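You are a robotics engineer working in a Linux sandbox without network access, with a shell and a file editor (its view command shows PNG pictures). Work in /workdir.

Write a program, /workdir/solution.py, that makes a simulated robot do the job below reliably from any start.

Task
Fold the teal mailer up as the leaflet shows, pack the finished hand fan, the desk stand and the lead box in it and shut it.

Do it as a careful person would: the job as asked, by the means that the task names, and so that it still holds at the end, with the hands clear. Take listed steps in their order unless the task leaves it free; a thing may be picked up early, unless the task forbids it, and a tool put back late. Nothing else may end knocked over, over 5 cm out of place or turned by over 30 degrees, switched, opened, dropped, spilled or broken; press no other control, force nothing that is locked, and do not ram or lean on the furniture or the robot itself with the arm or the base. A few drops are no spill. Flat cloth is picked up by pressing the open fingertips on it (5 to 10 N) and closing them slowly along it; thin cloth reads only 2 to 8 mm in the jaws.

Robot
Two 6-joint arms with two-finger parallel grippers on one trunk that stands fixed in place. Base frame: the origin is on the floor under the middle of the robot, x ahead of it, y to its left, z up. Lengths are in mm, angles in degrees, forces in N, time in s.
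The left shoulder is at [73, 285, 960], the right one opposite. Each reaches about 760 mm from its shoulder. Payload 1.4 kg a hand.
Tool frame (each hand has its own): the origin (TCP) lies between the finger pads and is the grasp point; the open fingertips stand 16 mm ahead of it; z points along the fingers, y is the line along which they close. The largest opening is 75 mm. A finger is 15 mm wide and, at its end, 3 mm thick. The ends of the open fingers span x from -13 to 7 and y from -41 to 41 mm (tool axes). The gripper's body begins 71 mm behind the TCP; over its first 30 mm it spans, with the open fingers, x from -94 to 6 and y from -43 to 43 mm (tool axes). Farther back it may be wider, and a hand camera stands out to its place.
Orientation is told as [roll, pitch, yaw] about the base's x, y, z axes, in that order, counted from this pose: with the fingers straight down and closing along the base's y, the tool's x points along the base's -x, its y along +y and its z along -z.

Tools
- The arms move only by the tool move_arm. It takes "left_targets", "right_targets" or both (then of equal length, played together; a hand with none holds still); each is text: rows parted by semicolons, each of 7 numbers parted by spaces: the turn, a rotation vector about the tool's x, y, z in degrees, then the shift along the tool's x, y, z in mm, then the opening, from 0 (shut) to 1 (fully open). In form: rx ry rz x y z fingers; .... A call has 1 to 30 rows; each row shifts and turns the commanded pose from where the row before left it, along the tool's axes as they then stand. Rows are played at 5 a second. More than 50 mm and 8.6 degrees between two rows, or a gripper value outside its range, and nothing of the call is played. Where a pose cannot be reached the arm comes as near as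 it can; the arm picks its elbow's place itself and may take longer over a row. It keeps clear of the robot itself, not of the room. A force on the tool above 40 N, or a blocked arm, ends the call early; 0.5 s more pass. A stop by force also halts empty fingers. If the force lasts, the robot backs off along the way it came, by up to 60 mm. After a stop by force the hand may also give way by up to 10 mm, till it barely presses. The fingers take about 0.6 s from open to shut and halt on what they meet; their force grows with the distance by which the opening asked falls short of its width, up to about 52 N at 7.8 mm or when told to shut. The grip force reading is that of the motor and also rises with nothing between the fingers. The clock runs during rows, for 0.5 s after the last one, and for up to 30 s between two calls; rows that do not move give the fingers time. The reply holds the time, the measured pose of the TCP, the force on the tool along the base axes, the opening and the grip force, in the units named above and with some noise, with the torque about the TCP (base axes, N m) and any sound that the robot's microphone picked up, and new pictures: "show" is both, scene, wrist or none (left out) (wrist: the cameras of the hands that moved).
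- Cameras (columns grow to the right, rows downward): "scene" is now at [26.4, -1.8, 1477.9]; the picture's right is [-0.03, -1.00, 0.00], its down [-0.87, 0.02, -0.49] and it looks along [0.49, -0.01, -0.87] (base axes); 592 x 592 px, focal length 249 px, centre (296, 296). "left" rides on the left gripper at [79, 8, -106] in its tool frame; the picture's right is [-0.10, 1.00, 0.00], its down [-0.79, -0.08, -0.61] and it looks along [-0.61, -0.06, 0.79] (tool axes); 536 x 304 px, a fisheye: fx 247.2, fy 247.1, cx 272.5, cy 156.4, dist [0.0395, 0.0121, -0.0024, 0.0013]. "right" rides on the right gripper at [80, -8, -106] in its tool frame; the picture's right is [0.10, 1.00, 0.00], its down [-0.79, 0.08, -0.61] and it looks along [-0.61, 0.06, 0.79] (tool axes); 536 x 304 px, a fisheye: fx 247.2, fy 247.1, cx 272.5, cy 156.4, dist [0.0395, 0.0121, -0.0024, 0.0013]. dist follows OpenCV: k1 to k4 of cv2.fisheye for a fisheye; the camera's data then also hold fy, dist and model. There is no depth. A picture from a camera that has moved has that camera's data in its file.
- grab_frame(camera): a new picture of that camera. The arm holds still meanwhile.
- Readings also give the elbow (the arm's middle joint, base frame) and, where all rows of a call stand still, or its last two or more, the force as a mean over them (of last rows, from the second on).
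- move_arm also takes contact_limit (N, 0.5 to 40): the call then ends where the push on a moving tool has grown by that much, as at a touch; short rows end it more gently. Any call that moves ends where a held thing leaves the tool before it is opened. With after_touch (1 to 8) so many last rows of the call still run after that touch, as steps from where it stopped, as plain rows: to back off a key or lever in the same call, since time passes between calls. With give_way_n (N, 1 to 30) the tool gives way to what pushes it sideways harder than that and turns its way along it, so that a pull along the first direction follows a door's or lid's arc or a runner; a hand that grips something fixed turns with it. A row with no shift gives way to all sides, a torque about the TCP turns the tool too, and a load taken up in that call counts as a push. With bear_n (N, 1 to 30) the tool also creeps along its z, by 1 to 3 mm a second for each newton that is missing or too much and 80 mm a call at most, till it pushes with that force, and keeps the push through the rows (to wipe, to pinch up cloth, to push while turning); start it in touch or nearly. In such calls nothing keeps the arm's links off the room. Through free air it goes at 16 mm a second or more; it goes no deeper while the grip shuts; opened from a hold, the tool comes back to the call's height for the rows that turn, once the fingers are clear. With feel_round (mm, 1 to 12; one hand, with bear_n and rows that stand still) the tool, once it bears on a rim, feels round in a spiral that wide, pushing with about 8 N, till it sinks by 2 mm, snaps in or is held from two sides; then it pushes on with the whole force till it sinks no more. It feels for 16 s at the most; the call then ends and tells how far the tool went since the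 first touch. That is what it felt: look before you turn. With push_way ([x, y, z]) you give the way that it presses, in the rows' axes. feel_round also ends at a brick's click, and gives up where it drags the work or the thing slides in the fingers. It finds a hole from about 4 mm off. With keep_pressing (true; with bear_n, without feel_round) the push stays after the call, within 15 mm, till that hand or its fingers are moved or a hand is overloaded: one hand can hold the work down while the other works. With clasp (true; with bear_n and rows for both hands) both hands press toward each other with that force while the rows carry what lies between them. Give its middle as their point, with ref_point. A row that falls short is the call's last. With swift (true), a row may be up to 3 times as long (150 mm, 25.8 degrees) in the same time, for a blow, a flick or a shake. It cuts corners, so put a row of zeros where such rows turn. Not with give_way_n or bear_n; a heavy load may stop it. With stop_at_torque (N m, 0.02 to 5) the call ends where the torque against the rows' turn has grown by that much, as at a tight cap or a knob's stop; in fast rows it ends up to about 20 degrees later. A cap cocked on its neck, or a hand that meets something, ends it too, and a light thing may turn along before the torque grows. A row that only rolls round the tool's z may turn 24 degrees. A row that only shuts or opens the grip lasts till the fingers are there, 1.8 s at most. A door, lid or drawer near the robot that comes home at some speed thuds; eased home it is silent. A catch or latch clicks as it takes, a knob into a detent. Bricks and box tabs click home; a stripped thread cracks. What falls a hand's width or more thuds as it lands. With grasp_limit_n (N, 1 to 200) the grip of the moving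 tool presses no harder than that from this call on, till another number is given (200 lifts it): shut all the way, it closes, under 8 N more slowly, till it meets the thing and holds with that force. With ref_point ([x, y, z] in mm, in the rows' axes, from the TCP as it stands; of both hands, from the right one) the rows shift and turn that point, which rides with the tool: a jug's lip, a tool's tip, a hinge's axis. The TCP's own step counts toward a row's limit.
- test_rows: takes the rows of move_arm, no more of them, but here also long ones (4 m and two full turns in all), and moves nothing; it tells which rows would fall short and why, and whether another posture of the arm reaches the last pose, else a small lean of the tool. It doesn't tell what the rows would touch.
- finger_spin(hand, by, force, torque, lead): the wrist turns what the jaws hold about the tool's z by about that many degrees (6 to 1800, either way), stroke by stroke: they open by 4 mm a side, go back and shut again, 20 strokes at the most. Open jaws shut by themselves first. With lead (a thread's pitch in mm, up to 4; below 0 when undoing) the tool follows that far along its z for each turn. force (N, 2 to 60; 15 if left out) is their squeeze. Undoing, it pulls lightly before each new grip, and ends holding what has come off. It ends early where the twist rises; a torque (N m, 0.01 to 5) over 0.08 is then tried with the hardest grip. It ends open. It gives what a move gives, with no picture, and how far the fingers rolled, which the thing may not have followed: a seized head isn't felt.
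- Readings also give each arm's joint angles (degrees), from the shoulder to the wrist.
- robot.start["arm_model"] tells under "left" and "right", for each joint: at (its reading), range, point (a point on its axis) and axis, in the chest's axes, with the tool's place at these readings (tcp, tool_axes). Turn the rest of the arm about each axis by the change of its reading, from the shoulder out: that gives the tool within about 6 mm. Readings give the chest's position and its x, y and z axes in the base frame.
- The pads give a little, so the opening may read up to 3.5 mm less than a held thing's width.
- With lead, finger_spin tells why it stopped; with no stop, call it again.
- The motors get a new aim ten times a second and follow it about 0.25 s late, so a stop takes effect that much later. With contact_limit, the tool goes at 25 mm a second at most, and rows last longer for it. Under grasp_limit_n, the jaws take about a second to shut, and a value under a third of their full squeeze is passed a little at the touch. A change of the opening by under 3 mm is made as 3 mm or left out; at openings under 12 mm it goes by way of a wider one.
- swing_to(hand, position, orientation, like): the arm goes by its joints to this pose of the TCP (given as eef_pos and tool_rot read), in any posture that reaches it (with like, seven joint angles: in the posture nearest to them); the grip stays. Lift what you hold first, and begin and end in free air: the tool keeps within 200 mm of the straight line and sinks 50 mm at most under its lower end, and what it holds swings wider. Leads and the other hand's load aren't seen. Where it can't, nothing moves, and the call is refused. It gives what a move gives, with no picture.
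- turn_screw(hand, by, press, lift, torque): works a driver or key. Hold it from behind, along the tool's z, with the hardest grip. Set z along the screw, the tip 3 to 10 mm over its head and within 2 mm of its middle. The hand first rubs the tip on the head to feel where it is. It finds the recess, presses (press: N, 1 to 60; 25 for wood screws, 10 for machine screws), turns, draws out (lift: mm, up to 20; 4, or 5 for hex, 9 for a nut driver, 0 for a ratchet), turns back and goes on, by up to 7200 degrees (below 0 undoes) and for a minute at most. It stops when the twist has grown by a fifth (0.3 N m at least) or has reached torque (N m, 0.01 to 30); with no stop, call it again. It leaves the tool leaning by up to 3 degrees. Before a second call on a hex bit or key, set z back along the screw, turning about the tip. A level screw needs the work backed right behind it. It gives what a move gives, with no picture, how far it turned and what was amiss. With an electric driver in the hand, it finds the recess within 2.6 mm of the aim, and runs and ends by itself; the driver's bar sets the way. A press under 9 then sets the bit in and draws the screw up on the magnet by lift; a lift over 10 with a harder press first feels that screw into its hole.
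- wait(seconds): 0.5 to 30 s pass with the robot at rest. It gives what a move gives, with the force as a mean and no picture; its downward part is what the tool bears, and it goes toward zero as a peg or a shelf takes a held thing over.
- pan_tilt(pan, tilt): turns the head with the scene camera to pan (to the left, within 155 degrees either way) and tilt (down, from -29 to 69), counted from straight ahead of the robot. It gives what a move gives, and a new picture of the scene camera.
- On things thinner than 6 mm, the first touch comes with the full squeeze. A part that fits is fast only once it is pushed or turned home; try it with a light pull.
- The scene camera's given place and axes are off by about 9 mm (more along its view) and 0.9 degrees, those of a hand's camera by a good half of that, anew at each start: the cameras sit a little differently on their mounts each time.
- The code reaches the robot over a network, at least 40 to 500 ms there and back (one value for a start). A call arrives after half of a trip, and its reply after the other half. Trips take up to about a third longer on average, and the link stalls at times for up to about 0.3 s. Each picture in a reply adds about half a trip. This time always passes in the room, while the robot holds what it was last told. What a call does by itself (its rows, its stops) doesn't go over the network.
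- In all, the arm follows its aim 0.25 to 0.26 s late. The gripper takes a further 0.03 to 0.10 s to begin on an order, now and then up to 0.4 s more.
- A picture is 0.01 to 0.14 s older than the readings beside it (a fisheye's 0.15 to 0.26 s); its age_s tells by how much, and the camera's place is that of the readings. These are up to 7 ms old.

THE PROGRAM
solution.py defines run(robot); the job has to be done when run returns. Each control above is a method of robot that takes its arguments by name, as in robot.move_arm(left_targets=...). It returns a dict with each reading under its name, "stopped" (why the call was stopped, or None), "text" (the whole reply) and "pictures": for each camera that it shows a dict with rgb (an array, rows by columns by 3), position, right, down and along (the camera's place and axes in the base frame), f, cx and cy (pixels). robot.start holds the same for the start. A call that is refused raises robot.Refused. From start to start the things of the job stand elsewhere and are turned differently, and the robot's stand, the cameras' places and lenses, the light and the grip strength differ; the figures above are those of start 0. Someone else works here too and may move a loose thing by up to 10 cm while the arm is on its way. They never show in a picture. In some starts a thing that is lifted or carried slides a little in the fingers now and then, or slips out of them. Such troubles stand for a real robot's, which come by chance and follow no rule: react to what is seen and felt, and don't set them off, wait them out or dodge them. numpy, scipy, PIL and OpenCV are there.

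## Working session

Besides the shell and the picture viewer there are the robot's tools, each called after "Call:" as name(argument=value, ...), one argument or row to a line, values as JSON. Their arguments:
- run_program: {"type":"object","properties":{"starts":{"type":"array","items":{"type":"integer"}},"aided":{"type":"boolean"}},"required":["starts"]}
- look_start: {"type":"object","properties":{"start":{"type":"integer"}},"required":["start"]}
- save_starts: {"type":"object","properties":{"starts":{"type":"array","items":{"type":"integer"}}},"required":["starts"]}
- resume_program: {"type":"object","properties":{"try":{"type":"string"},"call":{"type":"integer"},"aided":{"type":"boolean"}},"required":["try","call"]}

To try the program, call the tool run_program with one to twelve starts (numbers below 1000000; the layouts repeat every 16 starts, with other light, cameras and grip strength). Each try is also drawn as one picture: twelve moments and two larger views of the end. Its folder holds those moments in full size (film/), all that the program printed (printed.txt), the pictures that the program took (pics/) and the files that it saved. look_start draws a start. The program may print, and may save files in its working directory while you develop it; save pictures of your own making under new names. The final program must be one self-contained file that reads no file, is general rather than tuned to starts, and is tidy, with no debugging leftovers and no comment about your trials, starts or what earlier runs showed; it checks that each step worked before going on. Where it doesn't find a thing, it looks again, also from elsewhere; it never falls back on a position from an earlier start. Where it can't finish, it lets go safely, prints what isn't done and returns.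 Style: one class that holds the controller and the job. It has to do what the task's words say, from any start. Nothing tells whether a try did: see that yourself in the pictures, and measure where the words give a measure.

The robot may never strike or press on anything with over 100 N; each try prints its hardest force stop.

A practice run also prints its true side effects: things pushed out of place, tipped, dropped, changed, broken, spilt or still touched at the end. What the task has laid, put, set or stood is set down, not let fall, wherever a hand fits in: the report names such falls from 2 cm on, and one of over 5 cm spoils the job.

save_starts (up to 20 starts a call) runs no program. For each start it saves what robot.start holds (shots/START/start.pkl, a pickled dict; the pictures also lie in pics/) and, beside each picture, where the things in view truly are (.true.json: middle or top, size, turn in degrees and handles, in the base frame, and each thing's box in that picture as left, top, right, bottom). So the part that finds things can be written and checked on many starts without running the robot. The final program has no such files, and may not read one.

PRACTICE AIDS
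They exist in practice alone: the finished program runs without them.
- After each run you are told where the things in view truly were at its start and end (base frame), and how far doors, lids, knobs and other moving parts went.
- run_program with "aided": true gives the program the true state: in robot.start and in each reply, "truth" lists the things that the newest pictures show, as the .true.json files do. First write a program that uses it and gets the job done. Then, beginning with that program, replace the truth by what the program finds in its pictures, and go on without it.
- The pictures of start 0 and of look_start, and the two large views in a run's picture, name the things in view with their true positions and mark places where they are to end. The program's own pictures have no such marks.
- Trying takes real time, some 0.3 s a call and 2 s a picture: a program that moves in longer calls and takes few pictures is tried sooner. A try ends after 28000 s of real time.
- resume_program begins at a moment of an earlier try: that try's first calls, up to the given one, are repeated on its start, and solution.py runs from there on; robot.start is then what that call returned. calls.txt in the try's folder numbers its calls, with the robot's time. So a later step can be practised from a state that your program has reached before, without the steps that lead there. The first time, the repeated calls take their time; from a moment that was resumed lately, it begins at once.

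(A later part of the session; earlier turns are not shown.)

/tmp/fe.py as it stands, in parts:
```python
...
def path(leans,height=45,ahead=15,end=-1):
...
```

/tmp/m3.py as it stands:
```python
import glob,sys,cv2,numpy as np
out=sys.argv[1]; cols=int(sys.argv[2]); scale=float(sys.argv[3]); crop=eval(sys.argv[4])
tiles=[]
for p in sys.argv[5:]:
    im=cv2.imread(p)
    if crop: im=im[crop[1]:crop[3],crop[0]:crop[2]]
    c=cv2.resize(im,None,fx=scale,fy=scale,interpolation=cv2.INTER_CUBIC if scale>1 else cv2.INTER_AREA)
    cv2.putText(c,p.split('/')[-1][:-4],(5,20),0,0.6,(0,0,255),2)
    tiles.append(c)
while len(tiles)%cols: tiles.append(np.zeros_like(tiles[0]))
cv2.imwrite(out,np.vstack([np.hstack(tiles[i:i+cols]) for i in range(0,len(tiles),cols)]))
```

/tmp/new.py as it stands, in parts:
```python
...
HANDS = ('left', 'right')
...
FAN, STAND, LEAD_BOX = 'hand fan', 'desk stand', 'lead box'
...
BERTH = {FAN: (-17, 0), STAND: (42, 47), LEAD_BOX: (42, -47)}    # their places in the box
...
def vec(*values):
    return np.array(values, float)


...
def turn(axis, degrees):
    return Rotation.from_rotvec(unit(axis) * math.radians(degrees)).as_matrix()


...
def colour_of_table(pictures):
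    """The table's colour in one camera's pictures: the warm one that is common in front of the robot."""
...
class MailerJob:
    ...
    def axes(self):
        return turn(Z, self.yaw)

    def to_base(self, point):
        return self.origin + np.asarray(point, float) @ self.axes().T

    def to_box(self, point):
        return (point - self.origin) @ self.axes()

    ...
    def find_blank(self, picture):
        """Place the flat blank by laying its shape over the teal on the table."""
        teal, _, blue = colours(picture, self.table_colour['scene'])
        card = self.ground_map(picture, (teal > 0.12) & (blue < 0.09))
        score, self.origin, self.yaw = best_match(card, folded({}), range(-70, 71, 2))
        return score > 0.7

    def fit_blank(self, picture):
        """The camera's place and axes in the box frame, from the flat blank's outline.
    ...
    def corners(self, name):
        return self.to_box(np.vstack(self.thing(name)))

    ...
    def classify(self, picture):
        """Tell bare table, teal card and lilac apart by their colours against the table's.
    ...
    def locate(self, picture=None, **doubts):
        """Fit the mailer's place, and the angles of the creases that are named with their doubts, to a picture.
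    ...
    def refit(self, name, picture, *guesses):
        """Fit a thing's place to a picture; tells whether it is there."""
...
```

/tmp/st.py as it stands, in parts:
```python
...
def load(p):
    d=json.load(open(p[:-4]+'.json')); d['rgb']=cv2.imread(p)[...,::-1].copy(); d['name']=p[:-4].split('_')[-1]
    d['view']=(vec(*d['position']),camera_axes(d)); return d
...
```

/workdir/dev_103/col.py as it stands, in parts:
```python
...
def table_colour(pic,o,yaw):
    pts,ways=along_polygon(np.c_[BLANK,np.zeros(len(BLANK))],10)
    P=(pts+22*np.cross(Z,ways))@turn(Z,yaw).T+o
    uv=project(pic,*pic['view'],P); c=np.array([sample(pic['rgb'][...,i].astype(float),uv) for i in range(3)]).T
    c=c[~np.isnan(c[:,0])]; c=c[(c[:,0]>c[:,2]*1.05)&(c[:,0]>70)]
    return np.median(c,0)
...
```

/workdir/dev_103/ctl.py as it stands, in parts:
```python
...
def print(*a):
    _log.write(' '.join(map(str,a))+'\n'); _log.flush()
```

View /workdir/view/b.png

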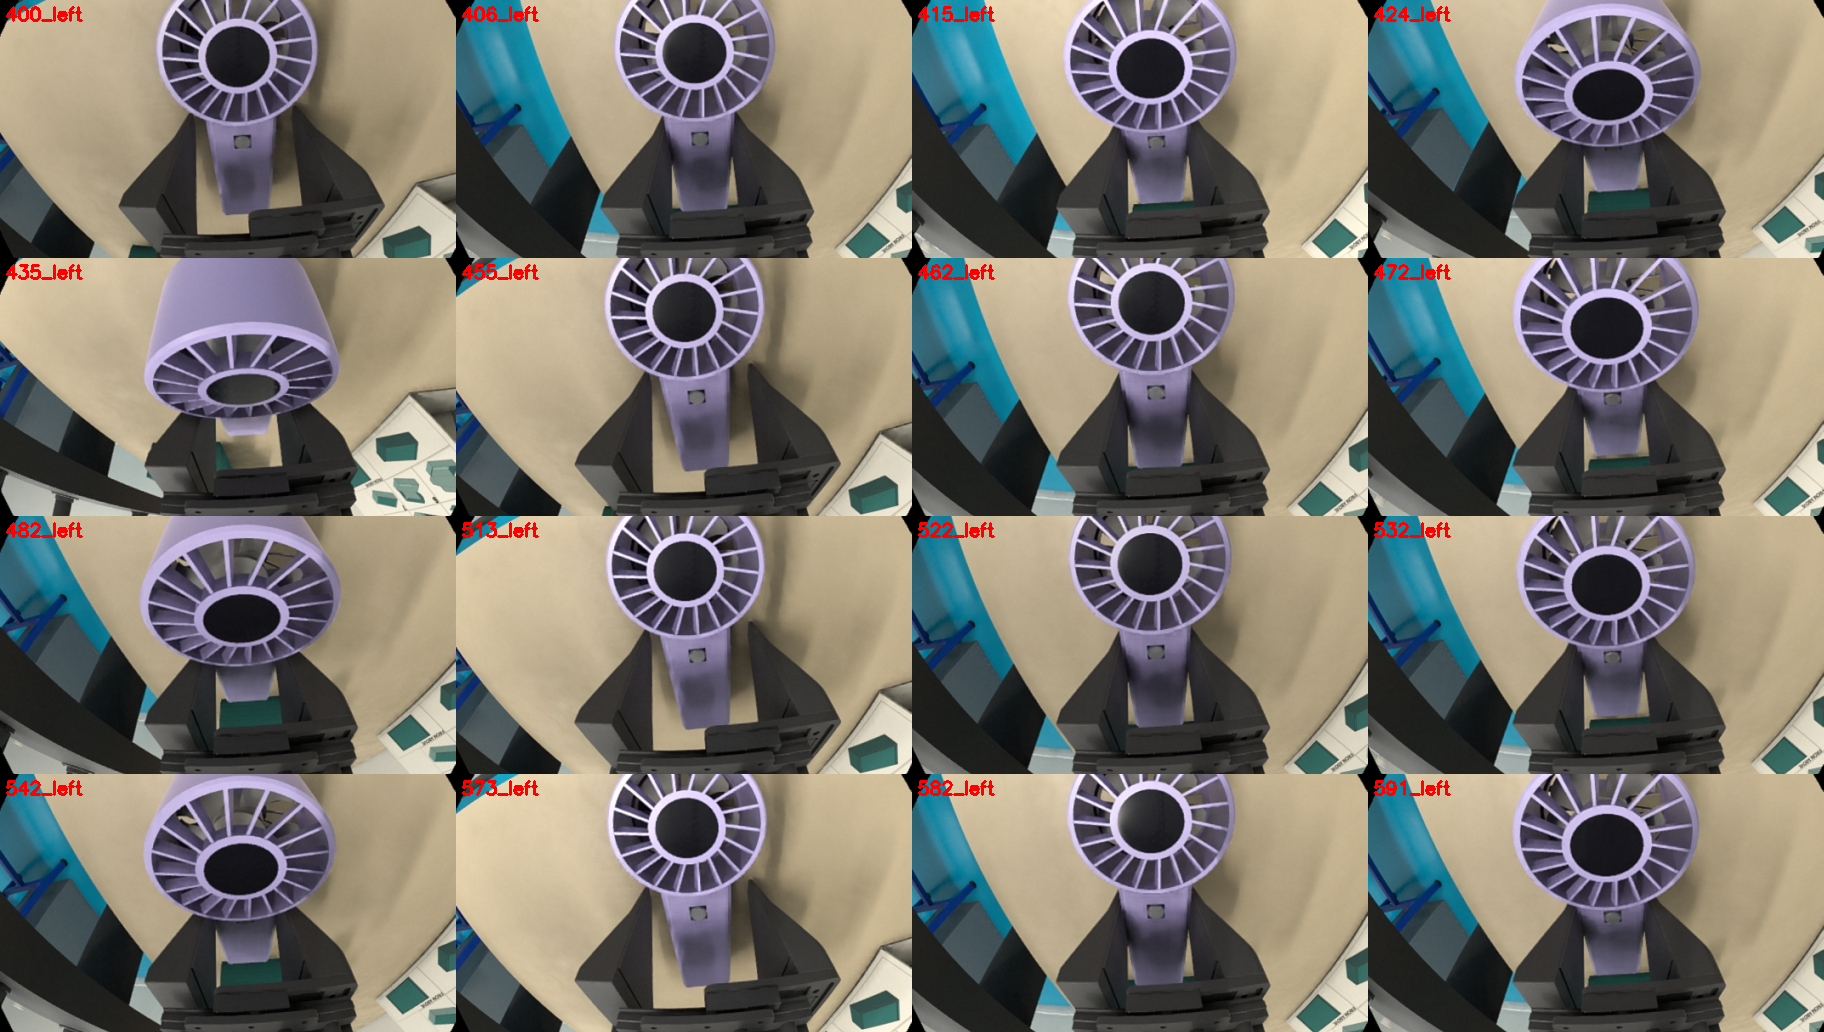

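```bash
cd /workdir; ls runs/104_start113/film; P=runs/104_start113/pics; python3 /tmp/m3.py view/b.png 4 4 '(215,265,335,365)' $P/{388,394,449,507,567,589,600,602}_scene.png; cat > /tmp/st3.py <<'E'
import glob,json,sys,cv2,numpy as np,pickle
sys.path[:0]=['/workdir','/tmp']
import new as N
from new import *
from st import load
np.set_printoptions(precision=1, suppress=True)
L=pickle.load(open('dev/layouts.pkl','rb'))
for d,pics in (('runs/104_start113',('388','394','449','507','567','600')),('runs/104_start209',None),('runs/103_start101',None),('runs/103_start106',None),('runs/104_start219',None)):
    j=MailerJob.__new__(MailerJob); j.table_colour={}; j.angles={}; j.other_teal=None
    ps=sorted(glob.glob(d+'/pics/*_scene.png')); p=load(ps[1]); j.table_colour['scene']=colour_of_table([p]); j.find_blank(p); f=j.fit_blank(p)
    lay=L[int(d.split('start')[1])%16]; j.origin,j.yaw=vec(*lay['o'],740),lay['yaw']; head=j.to_base(f[0]),j.axes()@f[1]
    j.angles=dict(front=90, back=89, lid=1, flap=1, left_wing=2, right_wing=2)
    for h in HANDS: j.angles.update({h+'_outer':90,h+'_top':82,h+'_inner':97,h+'_front_ear':90,h+'_back_ear':90})
    j.origin,j.yaw=vec(385,40,740),0.; j.places=None
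    for q in ([f'{d}/pics/{n}_scene.png' for n in pics] if pics else ps[-13:-10:2]):
        p=load(q); p['view']=head; j.classify(p); j.locate(p); ok=j.locate(p)
        j.places={n:(j.to_base((*BERTH[n],0)),j.axes()@turn(Z,90)) for n in (STAND,LEAD_BOX)}
        out=[]
        for n in (STAND,LEAD_BOX):
            r=j.refit(n,p); out+=[r,j.to_box(j.places[n][0])[:2],round(j.corners(n)[:,0].min(),1)]
        print(q[5:],ok,j.origin[:2],round(j.yaw,1),*out)
E
python3 /tmp/st3.py
```

```text
00_0s.png
01_90s.png
02_281s.png
03_430s.png
04_650s.png
05_762s.png
06_844s.png
07_930s.png
08_999s.png
09_1045s.png
10_1127s.png
11_1176s.png
104_start113/pics/388_scene.png True [382.3  55.8] 0.1 True [35.7 49.6] 15.7 True [ 46.7 -41.9] 28.5
104_start113/pics/394_scene.png True [395.7  53.6] -0.6 True [36.4 49.8] 15.4 True [ 47.  -42.3] 27.8
104_start113/pics/449_scene.png True [410.1  51.8] -0.4 True [37.8 55.8] 17.7 True [ 47.7 -43. ] 29.5
104_start113/pics/507_scene.png True [422.5  51.3] -1.2 True [35.5 66.1] 14.5 True [ 48.1 -43.3] 30.0
104_start113/pics/567_scene.png True [422.5  53.5] -2.4 True [38.9 68.6] 17.6 True [ 48.4 -43.7] 29.6
104_start113/pics/600_scene.png True [421.6  53.2] -2.2 False [42. 47.] 23.0 False [ 42. -47.] 24.0
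104_start209/pics/399_scene.png True [388.2  55.2] -1.5 True [41.2 50.4] 21.0 True [ 45.7 -45.2] 26.3
104_start209/pics/422_scene.png True [387.6  53.9] -0.7 False [42. 47.] 23.0 True [ 45.6 -45. ] 26.9
103_start101/pics/342_scene.png True [393.6  44. ] -0.1 True [41.  51.5] 21.0 True [ 46.7 -44.7] 27.7
103_start101/pics/363_scene.png True [390.5  43.1] -0.7 False [42. 47.] 23.0 False [ 42. -47.] 24.0
103_start106/pics/380_scene.png True [390.3 100.3] 0.4 True [46.9 55.6] 27.5 True [ 46.  -41.5] 27.4
103_start106/pics/406_scene.png True [389.4  99.5] 0.8 False [42. 47.] 23.0 False [ 42. -47.] 24.0
104_start219/pics/371_scene.png True [389.7  48. ] 0.4 True [42.8 54.2] 23.7 True [ 44.4 -43.9] 25.8
104_start219/pics/395_scene.png True [389.1  47.8] 0.5 False [42. 47.] 23.0 False [ 42. -47.] 24.0
```

View /workdir/view/b.png

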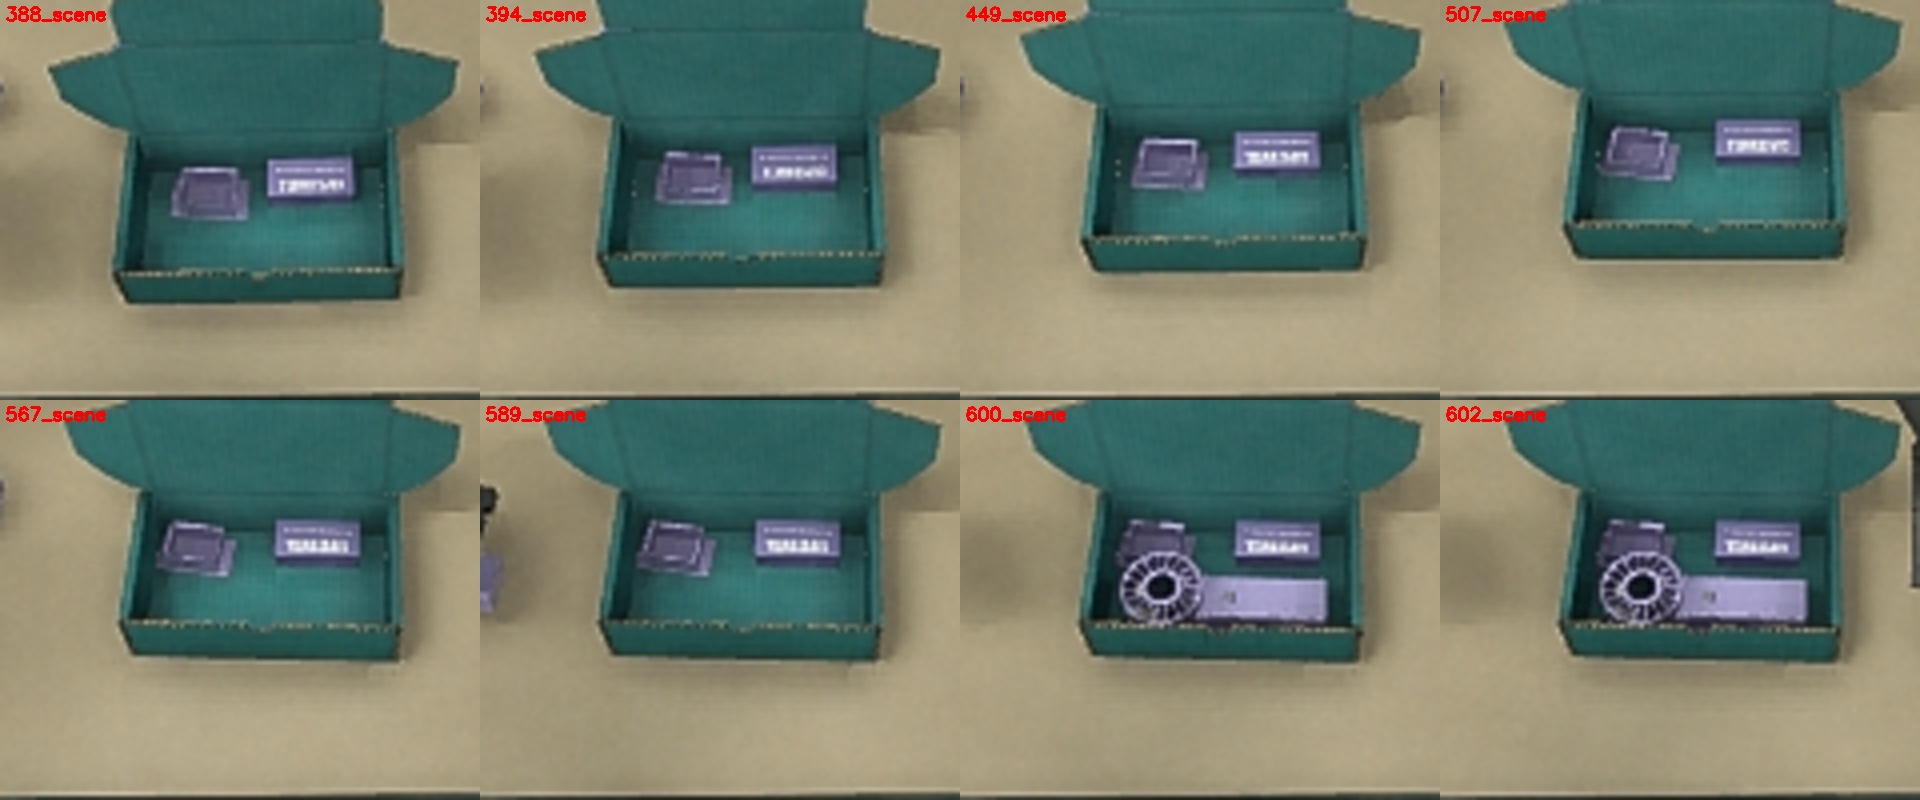

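```bash
cd /workdir && wc -l dev/g*.py && cat dev/g0.py dev/g1.py
```

```text
   341 dev/g0.py
   392 dev/g1.py
   272 dev/g2.py
   229 dev/g3.py
   270 dev/g4.py
   222 dev/g5.py
   135 dev/g6.py
    96 dev/g7.py
    16 dev/geo.py
  1973 total
"""Fold the teal mailer, pack the fan, the desk stand and the lead box in it, and shut it.

Lengths are in mm and angles in degrees.  The box frame has its origin on the table under the
middle of the mailer's floor, x toward the lid, y to the left and z up.
"""
import contextlib
import itertools
import math
import re

import cv2
import numpy as np
from scipy.ndimage import map_coordinates
from scipy.spatial.transform import Rotation

HANDS = ('left', 'right')
SIDE = {'left': 1, 'right': -1}
OTHER = {'left': 'right', 'right': 'left'}
X, Y, Z = np.eye(3)
TIP, OUTER_TIP = (0, 0, 16), (0, 37.5, 16)                   # spots of the left tool
HAND_CORNERS = np.array([(-95, -45, -50), (-95, 45, -50), (105, 0, -106), (-73, 0, -150)])
BODY = (860, 875), (168, 105)                                # how far ahead the robot's trunk ends, by height
DOWN = np.diag([-1.0, 1.0, -1.0])
CHEST = np.array([60, 0, 960.0])
TABLE = 740.0
BEIGE = np.array([1.1, 1.0, 0.8])                            # the table's colour in white light
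CARD = 3.0
FRONT_CREASE = np.array([-64, 0, 1.5])

JOINT_RANGE = np.array([[-148, 173], [-88, 118], [2, 175], [-88, 88], [2, 178], [-118, 118]], float)
STIFFNESS = np.radians([75, 75, 75, 14, 12, 10])            # N m per degree
FRICTION = np.array([[0.27, 0.2, 0.15, 1.1, 0.75, 0.9],      # degrees that a moving joint trails,
                     [0, 0.26, 0.32, 1.0, 0, 0]])           # and how that grows with its load
SAG = np.array([0, 0.17, -0.09, 0.75, 0.6, 1.9])            # of the links below their motors, degrees per N m
PLAY = np.array([0.48, 0.1, 0.12, 0.52, 0.5, 0.71])          # the share of a motor's lag that its link adds

# One half of the flat blank's outline, from the thumb notch round to the middle of the tuck flap.
OUTLINE = [(-128.3, 10), (-128.3, 109.8), (-125.8, 109.8), (-125.8, 144), (-112, 170), (-70, 170),
           (-65.5, 170), (-65.5, 179.5), (-61.5, 179.5), (-59, 249), (59, 249), (61.5, 179.5),
           (65.5, 179.5), (65.5, 170), (70, 170), (112, 170), (125.8, 144), (125.8, 109.8),
           (129, 109.8), (129, 101.7), (133, 101.7), (137.5, 116), (147, 131), (165, 147.5),
           (185, 158), (228, 158), (249, 101.7), (253.7, 101.7), (253.7, 98), (297, 98), (308, 93),
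           (312, 83), (312, 0)]
BLANK = np.array(OUTLINE + [(x, -y) for x, y in OUTLINE[-2::-1]], float)

FAN, STAND, LEAD_BOX = 'hand fan', 'desk stand', 'lead box'
TAKER = {FAN: 'left', STAND: 'right', LEAD_BOX: 'right'}
WIDTH = {FAN: 42, STAND: 36, LEAD_BOX: 36}                   # where they are held
SQUEEZE = {FAN: 35, STAND: 18, LEAD_BOX: 18}
BERTH = {FAN: (-17, 0), STAND: (42, 47), LEAD_BOX: (42, -47)}    # their places in the box
LIFT = 42                                                    # how high they are carried over the table

CELL = 4.0                                                   # of the maps of the table
GROUND = np.stack(np.broadcast_arrays(np.arange(-60, 980, CELL)[:, None], np.arange(-700, 700, CELL), TABLE), -1)


def vec(*values):
    return np.array(values, float)


def unit(v):
    return np.asarray(v, float) / np.linalg.norm(v)


def turn(axis, degrees):
    return Rotation.from_rotvec(unit(axis) * math.radians(degrees)).as_matrix()


def from_rotvec(degrees):
    return Rotation.from_rotvec(np.radians(degrees)).as_matrix()


def to_rotvec(matrix):
    return np.degrees(Rotation.from_matrix(matrix).as_rotvec())


def sind(degrees):
    return math.sin(math.radians(degrees))


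def cosd(degrees):
    return math.cos(math.radians(degrees))


def between(a, b, share):
    """The pose that lies this share of the way from one pose (place, axes) to another."""
    return a[0] + share * (b[0] - a[0]), a[1] @ from_rotvec(share * to_rotvec(a[1].T @ b[1]))


def apart(a, b):
    """The distance and the angle between two poses."""
    return vec(np.linalg.norm(b[0] - a[0]), np.linalg.norm(to_rotvec(a[1].T @ b[1])))


def off_trunk(p, R):
    """How far a hand at this pose is in front of the robot's trunk."""
    x, _, z = (p + HAND_CORNERS @ R.T).T
    return (x - np.interp(z, *BODY)).min()


def as_rows(path):
    """The text of the rows that lead through poses (place, axes, opening) from the first one on."""
    steps = ((*to_rotvec(a[1].T @ b[1]), *(b[0] - a[0]) @ a[1], b[2]) for a, b in zip(path, path[1:]))
    return '; '.join(' '.join(f'{value:.3f}' for value in step) for step in steps)


def leaning(out, near=0.0, yaw=0.0):
    """The left tool's axes when it leans outward and toward the robot, with its camera turned outward."""
    return from_rotvec(vec(-out, -near, 0)) @ turn(Z, -yaw) @ DOWN


def forward(hand, q):
    """The TCP's place and axes at these six joint angles, and the Jacobian there (m, rad)."""
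    s = SIDE[hand]
    points = np.array([[60, 0, 960], [80, 0, 960], [80, 0, 1224], [325, 0, 1284], [399, 0, 1284],
                       [399, 0, 1284]], float) + 300 * s * Y
    axes = np.array([-s * Z, Y, Y, Y, s * Z, -s * X])
    turns = from_rotvec(axes * (q - vec(0, 0, 90, 0, 90, 0))[:, None])
    R, p = np.eye(3), np.zeros(3)
    for i in range(6):
        shift = points[i] - turns[i] @ points[i]
        points[i], axes[i] = R @ points[i] + p, R @ axes[i]
        p, R = R @ shift + p, R @ turns[i]
    p = R @ vec(565.3, 300 * s, 1240) + p
    return p, R @ np.column_stack([-Z, Y, X]), np.vstack([np.cross(axes, p - points).T / 1000, axes.T])


def inverse(hand, p, R):
    """The six joint angles for a pose of the TCP, or None where it is out of reach."""
    s = SIDE[hand]
    wrist = p - 166.3 * R[:, 2] - 44 * R[:, 0] - vec(60, 300 * s, 960)
    yaw = math.atan2(wrist[1], wrist[0])
    ahead, across = vec(math.cos(yaw), math.sin(yaw), 0), vec(-math.sin(yaw), math.cos(yaw), 0)
    pitch = math.atan2(-R[2, 2], R[:, 2] @ ahead)
    link = ahead * math.cos(pitch) - Z * math.sin(pitch)
    reach, height = (wrist - 74 * link) @ ahead - 20, (wrist - 74 * link)[2]
    upper, fore, span = 264.0, math.hypot(245, 60), math.hypot(reach, height)
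    if not upper - fore < span < upper + fore:
        return None
    lift = math.atan2(height, reach) + math.acos((upper ** 2 + span ** 2 - fore ** 2) / (2 * upper * span))
    slope = math.atan2(height - upper * math.sin(lift), reach - upper * math.cos(lift)) - math.atan2(60, 245)
    level = np.cross(across, link)
    roll = math.atan2(R[:, 0] @ np.cross(R[:, 2], level), R[:, 0] @ level)
    swing = math.asin(np.clip(R[:, 2] @ across, -1, 1))
    bend = (pitch + slope + math.pi) % (2 * math.pi) - math.pi
    return np.degrees([-s * yaw, math.pi / 2 - lift, lift - slope, bend, math.pi / 2 + s * swing, -s * roll])


def slack(hand, p, R):
    """How many degrees the nearest joint is from the end of its range at a pose."""
    q = inverse(hand, p, R)
    if q is None:
        return -99.0
    return float(min((q - JOINT_RANGE[:, 0]).min(), (JOINT_RANGE[:, 1] - q).min(), q[2] - 22))


def within_reach(hand, p, R):
    """This pose, or the nearest one that the arm reaches by leaning the tool about its fingertips."""
    ahead = (p - vec(60, 300 * SIDE[hand], 0)) * (1, 1, 0)
    for aside, lean in itertools.product(sorted(range(-24, 25, 6), key=abs), sorted(range(-40, 41, 2), key=abs)):
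        leaned = turn(ahead, aside) @ turn(np.cross(Z, ahead), lean) @ R
        place = p + 16 * (R - leaned)[:, 2]
        if slack(hand, place, leaned) > 3:
            return place, leaned
    raise RuntimeError(f'the {hand} hand cannot reach {np.round(p)}')


def project(picture, place, axes, points):
    """Pixels of points for a camera at this place, with these axes (right, down, along)."""
    d = (points - place) @ axes
    if 'dist' not in picture:
        return d[..., :2] / np.maximum(d[..., 2:], 1.0) * picture['f'] + vec(picture['cx'], picture['cy'])
    r = np.hypot(d[..., 0], d[..., 1]) + 1e-9
    t = np.arctan2(r, d[..., 2])
    bent = t * np.polyval([*picture['dist'][::-1], 1], np.minimum(t, 1.5) ** 2)
    return d[..., :2] * (bent / r)[..., None] * vec(picture['f'], picture['fy']) + vec(picture['cx'], picture['cy'])


def sample(image, pixels):
    return map_coordinates(image, [pixels[..., 1] - 0.5, pixels[..., 0] - 0.5], order=1, cval=np.nan)


def colour_of_table(pictures):
    """The table's colour in one camera's pictures: the warm one that is common in front of the robot."""
    points = GROUND[90:175:2, 88:263:2].reshape(-1, 3)
    found = np.nan_to_num(np.hstack([[sample(layer.astype(float), project(picture, *picture['view'], points))
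                                      for layer in np.moveaxis(picture['rgb'], -1, 0)] for picture in pictures])).T
    found = found[found[:, 0] > 0.7 * found[:, 1]]
    found = found[found[:, 0] > 0.55 * np.percentile(found[:, 0], 80)]
    warmth = found[:, 0] / (found[:, 2] + 1)
    return np.median(found[np.abs(warmth / np.percentile(warmth, 70, method='lower') - 1) < 0.1], 0)


def colours(picture, table):
    """How teal, how bright and how blue each pixel is, without the cast that shows in the table's colour."""
    rgb = cv2.GaussianBlur(picture['rgb'].astype(np.float32), (0, 0), 0.7)
    r, g, b = np.moveaxis(rgb * BEIGE * table[1] / table, -1, 0)
    return (g - r) / (g + r + 20), (r + g + b) / 3, (b - g) / (b + g + 20)


def camera_axes(picture):
    u, _, v = np.linalg.svd(np.column_stack([picture['right'], picture['down'], picture['along']]))
    return u @ v


def along_polygon(corners, spacing):
    """Points along a polygon's longer sides, and the sides' directions there."""
    points, ways = [], []
    for a, b in zip(corners[:-1], corners[1:]):
        count = int(np.linalg.norm(b - a) / spacing - 0.4)
        points += [a + (b - a) * (i + 0.5) / count for i in range(count)]
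        ways += [unit(b - a)] * max(count, 0)
    return np.array(points), np.array(ways)


def prism(outline, low=0.0, high=CARD):
    return np.array([(x, y, z) for z in (low, high) for x, y in outline], float)


def block(x0, x1, y0, y1, low=0.0, high=CARD):
    return prism([(x0, y0), (x1, y0), (x1, y1), (x0, y1)], low, high)


def panel_list():
    """Each panel's name, the panel that it hangs on, a point of its crease, the crease's axis and its shape."""
    flap = [(253.7, 98), (297, 98), (308, 93), (312, 83)]
    ear = prism([(67, 109.8), (125.8, 109.8), (125.8, 144), (112, 170), (67, 170)])
    wing = prism([(133, 101.7), (137.5, 116), (147, 131), (165, 147.5), (185, 158), (228, 158), (249, 101.7)])
    panels = [('floor', None, (64, 0), Y, block(-64, 64, -113.3, 113.3)),
              ('front', 'floor', (-64, 0), Y, block(-128.3, -64, -109.8, 109.8)),
              ('back', 'floor', (64, 0), -Y, block(64, 129, -109.8, 109.8)),
              ('lid', 'back', (129, 0), -Y, block(129, 253.7, -101.7, 101.7)),
              ('flap', 'lid', (253.7, 0), -Y, prism(flap + [(x, -y) for x, y in flap[::-1]]))]
    for hand, s in SIDE.items():
        panels += [(f'{hand}_{name}', parent, (0, s * y), s * X, shape * (1, s, 1)) for name, parent, y, shape in (
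            ('front_ear', 'front', 109.8, ear * (-1, 1, 1)), ('back_ear', 'back', 109.8, ear),
            ('outer', 'floor', 113.3, block(-65.5, 65.5, 113.3, 178.3)),
            ('top', hand + '_outer', 178.3, block(-61.5, 61.5, 178.3, 185)),
            ('inner', hand + '_top', 185, block(-60, 60, 185, 249)), ('wing', 'lid', 101.7, wing))]
    return panels


PANELS = panel_list()

# The things as convex solids; the fan's x points to the end of its handle.
SHAPES = {FAN: [prism([(35 * cosd(a) - 52.5, 35 * sind(a)) for a in range(0, 360, 30)], 0, 44)]
          + [block(x, x + 36, -21, 21, 0, 28) for x in (-20.5, 15.5, 51.5)],
          STAND: [block(-34, 34, -19, 19), block(-25, 25, -18, 18, 0, 26)],
          LEAD_BOX: [block(-37.5, 37.5, -18, 18, 0, 22)]}


def folded(angles):
    """The mailer's panels in the box frame; the floor's angle tips it about the back wall's crease."""
    frames, solids = {None: (np.zeros(3), np.eye(3))}, []
    turns = from_rotvec([axis * angles.get(name, 0.0) for name, _, _, axis, _ in PANELS])
    for (name, parent, crease, _, shape), T in zip(PANELS, turns):
        (p, R), crease = frames[parent], vec(*crease, CARD / 2)
        p, R = frames[name] = p + R @ (crease - T @ crease), R @ T
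        solids.append(shape @ R.T + p)
    return solids


def placed(solids, place, axes):
    return [solid @ axes.T + place for solid in solids]


def paint(outlines, shape):
    """A mask of the convex hulls of these sets of (column, row) points."""
    mask = np.zeros(shape, np.uint8)
    for outline in outlines:
        points = np.round((np.clip(outline, -3000, 3000) - 0.5) * 16).astype(np.int32)
        cv2.fillConvexPoly(mask, cv2.convexHull(points), 1, shift=4)
    return mask


def grown(mask, cells):
    """A mask widened by so many cells, or narrowed where that is below zero."""
    disc = cv2.getStructuringElement(cv2.MORPH_ELLIPSE, (2 * abs(round(cells)) + 1,) * 2)
    return (cv2.dilate if cells > 0 else cv2.erode)(mask.astype(np.uint8), disc) > 0


def footprint(solids):
    """The cells of the table's map that lie under these solids."""
    return paint([(solid - GROUND[0, 0])[:, 1::-1] / CELL + 0.5 for solid in solids], GROUND.shape[:2]) > 0


def stencil(solids, yaw):
    """The footprint of solids round the origin, as a kernel for the table's map."""
    half = int(max(np.abs(solid[:, :2]).max() for solid in solids) * 1.42 / CELL) + 6
    outlines = [solid[:, 1::-1] / CELL + half + 0.5 for solid in placed(solids, 0, turn(Z, yaw))]
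    return paint(outlines, (2 * half + 1,) * 2).astype(np.float32)


def best_match(ground, solids, yaws):
    """The score, place and yaw at which solids best cover what is marked on a map, and nothing round it is."""
    best = (-1.0,)
    for yaw in yaws:
        shape = stencil(solids, yaw)
        score = cv2.filter2D(ground.astype(np.float32), -1, (1.5 * shape - 0.5 * grown(shape, 4)) / shape.sum(),
                             borderType=cv2.BORDER_CONSTANT)
        best = max(best, (score.max(), score.argmax(), yaw))
    return best[0], GROUND.reshape(-1, 3)[best[1]].copy(), float(best[2])


def fit_shape(picture, colour, solids, guess, spread, ignore=None):
    """The parameters at which solids(parameters) cover what has this colour in a picture.

    Also gives the share of the shape that shows in that colour, and the share that is belied.
    """
    fine, coarse = (3, 1) if picture['name'] == 'scene' else (1, 2)
    share, known = picture[colour]
    pixels = project(picture, *picture['view'], np.vstack(solids(guess)))
    size = np.array(known.shape[::-1])
    low = np.clip(pixels.min(0) - 28 * coarse, 0, size - 8).astype(int)
    count = np.maximum((np.minimum(pixels.max(0) + 28 * coarse, size) - low) // coarse, 4).astype(int)
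    window = np.s_[low[1]:low[1] + count[1] * coarse, low[0]:low[0] + count[0] * coarse]
< truncated lines 328-487 >
...   for first in range(0, len(numbers), 30):
            last = min(first + 30, len(numbers))
            reply = self.call('move_arm', **{hand + '_targets': as_rows(path[first:last + 1])
                                             for hand, path in paths.items()},
                              **options)
            short = re.findall(r'(left|right) hand out of reach.*?\(row (\d+):.*?short by ([\d.]+) mm and ([\d.]+)',
                               reply['text'])
            ended = re.findall(r'stopped in row (\d+)', reply['text']) or [row for _, row, _, _ in short]
            last = min([last] + [first + max(int(row), 1) for row in ended])
            for hand, path in paths.items():
                self.command[hand] = path[last][:2]
            for hand, _, *missing in short:
                row = apart(paths[hand][last - 1], paths[hand][last]) * (1, 3)
                share = vec(*missing) * (1, 3) @ row / (row @ row + 1e-6)
                self.command[hand] = between(paths[hand][last], paths[hand][last - 1], min(share, 1))
                self.goal[hand] = self.pose(hand)
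            if reply['stopped']:
                self.resume(aims)
            if reply['stopped'] or short:
                break
        return reply, numbers[last - 1]

    def resume(self, moved):
        """After a stop, the robot commands the measured poses; a hand that holds the work presses again."""
        self.command = {hand: self.read_pose(hand) for hand in HANDS}
        for hand in HANDS:
            if hand in moved:
                self.goal[hand] = self.pose(hand)
                self.push[hand], self.trim[hand], self.heading[hand] = np.zeros(3), np.zeros(6), np.zeros(6)
            elif self.push[hand].any():
                push = self.push[hand]
                self.play({hand: [self.aim(hand, *self.goal[hand], self.opening[hand], push * t)
                                  for t in (0.3, 0.7, 1)]})

    def settle(self, *hands, within=1.5, tries=3, most=2.0):
        """Take out what is left of the joints' lag; a wrist joint is led by so many degrees at the most."""
        for _ in range(tries):
            late = [hand for hand in hands if apart(self.pose(hand), self.goal[hand])[0] > within]
            if not late:
                return
            for hand in late:
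                lag = self.joints_for(hand, *self.goal[hand]) - self.read_joints(hand)
                far = np.abs(lag) > vec(0.08, 0.08, 0.1, 0.2, 0.2, 0.4)
                onward = far & (lag * self.heading[hand] > 0.9 * np.abs(lag))
                limit = vec(2, 2, 2, most, most, most)
                self.trim[hand] = np.clip(self.trim[hand] + np.where(onward, lag, 0), -limit, limit)
                self.heading[hand] = np.where(far, np.sign(lag), self.heading[hand])
            self.move(**{hand: [()] for hand in late})

    # ------------------------------------------------------------------ frames

    def axes(self):
        return turn(Z, self.yaw)

    def to_base(self, point):
        return self.origin + np.asarray(point, float) @ self.axes().T

    def to_box(self, point):
        return (point - self.origin) @ self.axes()

    def at(self, point, R, opening=None, push=(0, 0, 0), spot=(0, 0, 16)):
        """The waypoint that puts a spot of the tool at a point of the box frame."""
        R = self.axes() @ R
        return self.to_base(point) - R @ vec(*spot), R, opening, self.axes() @ vec(*push)

    def where(self, hand, spot=(0, 0, 16)):
        p, R = self.pose(hand)
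        return self.to_box(p + R @ vec(*spot))

    # ------------------------------------------------------------------ the cameras

    def shot(self, camera, reply=None):
        """A picture, with the camera's calibrated place and axes added to it."""
        if camera != 'scene':
            self.call('wait', seconds=0.5)                   # a hand's picture is older than its readings
        reply = reply or self.call('grab_frame', camera=camera)
        picture = dict(reply['pictures'][camera], name=camera)
        place, axes = vec(*picture['position']), camera_axes(picture)
        if camera == 'scene':
            picture['view'] = self.head or (place, axes)
        else:
            (p, R), q = self.read_pose(camera), self.read_joints(camera)
            told = None if self.push[camera].any() else inverse(camera, *self.command[camera])
            picture['lag'] = self.trail(camera, q) if told is None else np.clip(told - q, -2.4, 2.4)
            picture['joints'], picture['mount'] = q, (R.T @ (place - p), R.T @ axes)
            picture['view'] = self.hand_view(picture, self.error[camera])
        if camera in self.table_colour:
            self.classify(picture)
        return picture

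    def hand_view(self, picture, error):
        p, R = self.true_pose(picture['name'], picture['joints'], error, picture['lag'])
        return p + R @ (picture['mount'][0] + error[10:13]), R @ from_rotvec(error[13:]) @ picture['mount'][1]

    def find_blank(self, picture):
        """Place the flat blank by laying its shape over the teal on the table."""
        teal, _, blue = colours(picture, self.table_colour['scene'])
        card = self.ground_map(picture, (teal > 0.12) & (blue < 0.09))
        score, self.origin, self.yaw = best_match(card, folded({}), range(-70, 71, 2))
        return score > 0.7

    def fit_blank(self, picture):
        """The camera's place and axes in the box frame, from the flat blank's outline.

        Also gives the weight matrix of that estimate; None where too little of the outline shows.
        """
        points, ways = along_polygon(np.c_[BLANK, np.full(len(BLANK), CARD)], 6)
        outward, layers = np.cross(Z, ways), colours(picture, self.table_colour[picture['name']])
        place, axes = self.to_box(picture['view'][0]), self.axes().T @ picture['view'][1]
        spread = vec(20, 20, 20, 5, 5, 5) if picture['name'] != 'scene' else vec(15, 15, 15, 2, 2, 2)

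        def pixels(x, p):
            return project(picture, place + x[:3], from_rotvec(x[3:]) @ axes, p)

        x = np.zeros(6)
        for reach in (30, 25, 20, 12, 8, 5, 4, 3) if picture['name'] != 'scene' else (8, 5, 3, 3):
            uv = pixels(x, points)
            normal = (pixels(x, points + ways) - uv)[:, ::-1] * vec(1, -1)
            normal /= np.linalg.norm(normal, axis=1)[:, None]
            normal *= np.sign(np.sum(normal * (pixels(x, points + outward) - uv), 1))[:, None]
            s = np.arange(-reach - 3, reach + 3.1, 0.5)
            line = uv[:, None] + s[None, :, None] * normal[:, None]
            teal, bright = sample(layers[0], line), sample(layers[1], line)
            border = (teal[:, :-12] > 0.13) & (teal[:, 12:] < 0.04) & (bright[:, 12:] > 0.9 * bright[:, :-12])
            drop = np.nan_to_num(np.where(border, teal[:, 4:-8] - teal[:, 8:-4], 0))
            drop *= np.exp(-0.5 * (s[6:-6] / reach) ** 2)
            good = drop.max(1) > 0.03
            if good.sum() < 40:
                return None
            first = drop.argmax(1)[good]
            across = np.take_along_axis(teal[good], first[:, None] + np.arange(13), 1)
            share = np.clip((across - across[:, -1:]) / (across[:, :1] - across[:, -1:]), 0, 1).sum(1)
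            found = uv[good] + (s[first] + 0.5 * share - 0.25)[:, None] * normal[good]
            prior = (reach / 3 / spread) ** 2
            for _ in range(4):
                miss = np.array([np.sum((pixels(x + 0.01 * d, points[good]) - found) * normal[good], 1)
                                 for d in np.vstack([np.zeros(6), np.eye(6)])])
                slope, weight = (miss[1:] - miss[0]) / 0.01, 1 / (1 + (4 * miss[0] / reach) ** 2)
                information = (slope * weight) @ slope.T + np.diag(prior)
                x = x - np.linalg.solve(information, slope @ (weight * miss[0]) + prior * x)
        if np.median(np.abs(miss[0])) > 0.8:
            return None
        return place + x[:3], from_rotvec(x[3:]) @ axes, information

    @staticmethod
    def find_fingertips(pictures):
        """The pixels of the two open fingertips: the ends of what is dark in all of the pictures."""
        green = np.percentile([p['rgb'][..., 1] for p in pictures], 70, axis=0).astype(np.float32)
        green = cv2.resize(cv2.GaussianBlur(green, (0, 0), 0.6), None, fx=4, fy=4, interpolation=cv2.INTER_CUBIC)
        tips = []
        for sign in (-1, 1):
            u, v = np.round(4 * project(pictures[0], *pictures[0]['mount'], vec(7, 39 * sign, 16))).astype(int)
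            window = green[v - 100:v + 200, u - 130:u + 130]
            dark = window < (np.percentile(window, 3) + np.percentile(window, 65)) / 2
            _, labels = cv2.connectedComponents(dark.astype(np.uint8))
            finger = np.bincount(labels[-1][labels[-1] > 0], minlength=1).argmax()
            rows, columns = np.nonzero((labels == finger) & dark)
            if not len(rows) or rows.min() == 0:
                return None
            tips.append(vec(columns[rows < rows.min() + 6].mean() + 0.5 + u - 130, rows.min() + v - 100) / 4)
        return np.array(tips)

    def solve_calibration(self, sights, tips):
        """Fit both arms' misreadings, their cameras' mounts and the blank's place to the sights."""
        spread = vec(0.7, 0.4, 0.4, 3, 1.6, 1.8, 1.6, 1.6, 1.6, 0.35, 4, 4.5, 5, 0.5, 0.4, 0.4)
        usual = vec(0, 0.16, 0.06, 0.96, 0, 0, -0.7, 0, -1.4, -1, 0, 0, 0, 0, 0, 0)
        scatter, weights = vec(0.05, 0.07, 0.06, 0.35, 0.22, 0.25), []
        for picture, fit in sights:
            loose = np.diag(vec(7, 7, 8, 0.7, 0.7, 0.7) ** 2)
            if picture['name'] != 'scene':
                tcp, _, J = forward(picture['name'], picture['joints'])
                lever = np.cross(J[3:].T, (picture['view'][0] - tcp) / 1000).T
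                J = np.vstack([self.axes().T @ (J[:3] + lever) * 17.45, self.axes().T @ J[3:]]) * scatter
                loose = J @ J.T + np.diag(vec(0.4, 0.4, 0.4, 0.05, 0.05, 0.05) ** 2)
            weights.append(np.linalg.cholesky(np.linalg.inv(np.linalg.inv(fit[2]) + loose)).T)

        def misses(x):
            errors = {'left': x[:16], 'right': x[16:32]}
            origin, axes = vec(x[32], x[33], TABLE), turn(Z, x[34])
            out = []
            for (picture, fit), weight in zip(sights, weights):
                hand = picture['name']
                place, view = picture['view'] if hand == 'scene' else self.hand_view(picture, errors[hand])
                out.append(weight @ np.r_[(place - origin) @ axes - fit[0], to_rotvec(axes.T @ view @ fit[1].T)])
            for hand, error in errors.items():
                home = forward(hand, inverse(hand, vec(350, 320 * SIDE[hand], 850), DOWN))[2][:3] * 17.45
                out.append((error - usual + np.r_[np.zeros(6), home @ error[:6], np.zeros(7)]) / spread)
                if tips[hand] is not None:
                    picture = next(p for p, _ in sights if p['name'] == hand)
                    place, view = picture['mount'][0] + error[10:13], from_rotvec(error[13:]) @ picture['mount'][1]
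                    pixels = project(picture, place, view, np.array([[7, -39, 16], [7, 39, 16]]))
                    out.append((pixels - tips[hand]).ravel() / 0.5)
            return np.concatenate(out)

        x = np.r_[self.error['left'], self.error['right'], self.origin[:2], self.yaw]
        for stage in range(4):
            miss = misses(x)
            slope = np.array([misses(x + 0.01 * d) - miss for d in np.eye(len(x))]) / 0.01
            trust = 1 / (1 + (miss / 4) ** 2) if stage else 1
            x = x - np.linalg.solve((slope * trust) @ slope.T, slope @ (trust * miss))
        self.error = {'left': x[:16], 'right': x[16:32]}
        self.origin, self.yaw = vec(x[32], x[33], TABLE), x[34]

    def park(self, *hands):
        self.move(**{hand: [(vec(240, 430 * SIDE[hand], 960), DOWN, 1.0, np.zeros(3))] for hand in hands}, step=45)

    def view_poses(self, hand, count=8):
        """Poses, as unlike each other as can be, from which a hand's camera sees most of the flat blank."""
        picture, mirror, poses = self.shot(hand), vec(1, SIDE[hand], 1), []
        outline = self.to_base(along_polygon(np.c_[BLANK, np.zeros(len(BLANK))], 12)[0])
        for x, y, *lean in itertools.product((350, 440, 530), (40, 220), (0, 30, 60), (-15, 10, 35), (-30, 20, 70)):
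            R = leaning(*lean) * mirror * mirror[:, None]
            p = vec(x, y, TABLE + 125) * mirror
            pixels = project(picture, p + R @ picture['mount'][0], R @ picture['mount'][1], outline)
            if (slack(hand, p, R) > 12 and ((p + HAND_CORNERS @ R.T).min(0) > (215, -999, TABLE + 80)).all()
                    and ((pixels > 10) & (pixels < (526, 294))).all(1).mean() > 0.5):
                poses.append((inverse(hand, p, R) * (2, 2, 1.5, 1, 1, 0.6), p, R))
        chosen = poses[len(poses) // 2:][:1]
        while len(chosen) < min(count, len(poses)):
            chosen.append(max(poses, key=lambda pose: min(np.linalg.norm(pose[0] - other[0]) for other in chosen)))
        return [pose[1:] for pose in sorted(chosen, key=lambda pose: pose[0][5])]

    def sight_blank(self):
        """A scene picture that shows the flat blank, and the camera's place as it follows from the blank's outline."""
        self.head = None
        for pan, tilt in ((0, 58), (0, 66), (20, 55), (-20, 55)):
            picture = self.shot('scene', self.call('pan_tilt', pan=pan, tilt=tilt))
            self.table_colour['scene'] = colour_of_table([picture])
            fit = self.find_blank(picture) and self.fit_blank(picture)
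            if fit:
                return picture, fit
        raise RuntimeError('the mailer was not found')

    def calibrate(self):
        """Use the flat blank as the target that calibrates the arms and all three cameras.

        Tells whether it has lain still meanwhile.
        """
        sights, tips = [self.sight_blank()], {}
        for hand in HANDS:
            pictures = []
            for p, R in self.view_poses(hand):
                self.travel(hand, (p, R, 1.0), (p, R), step=45)
                pictures.append(self.shot(hand))
            self.rise(hand)
            self.park(hand)
            tips[hand], self.table_colour[hand] = self.find_fingertips(pictures), colour_of_table(pictures)
            fits = [(picture, fit) for picture in pictures for fit in [self.fit_blank(picture)] if fit]
            if len(fits) < 2:
                return False
            sights += fits
        self.solve_calibration(sights, tips)
        self.head = self.to_base(sights[0][1][0]), self.axes() @ sights[0][1][1]
        self.goal = {hand: self.pose(hand) for hand in HANDS}
        self.debug('calibrated', ''.join(p['name'][0] for p, _ in sights), self.origin, self.yaw)
        again = self.fit_blank(self.shot('scene'))
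        self.debug('again', again and apart(again, sights[0][1]))
        return bool(again) and apart(again, sights[0][1])[0] < 14
```

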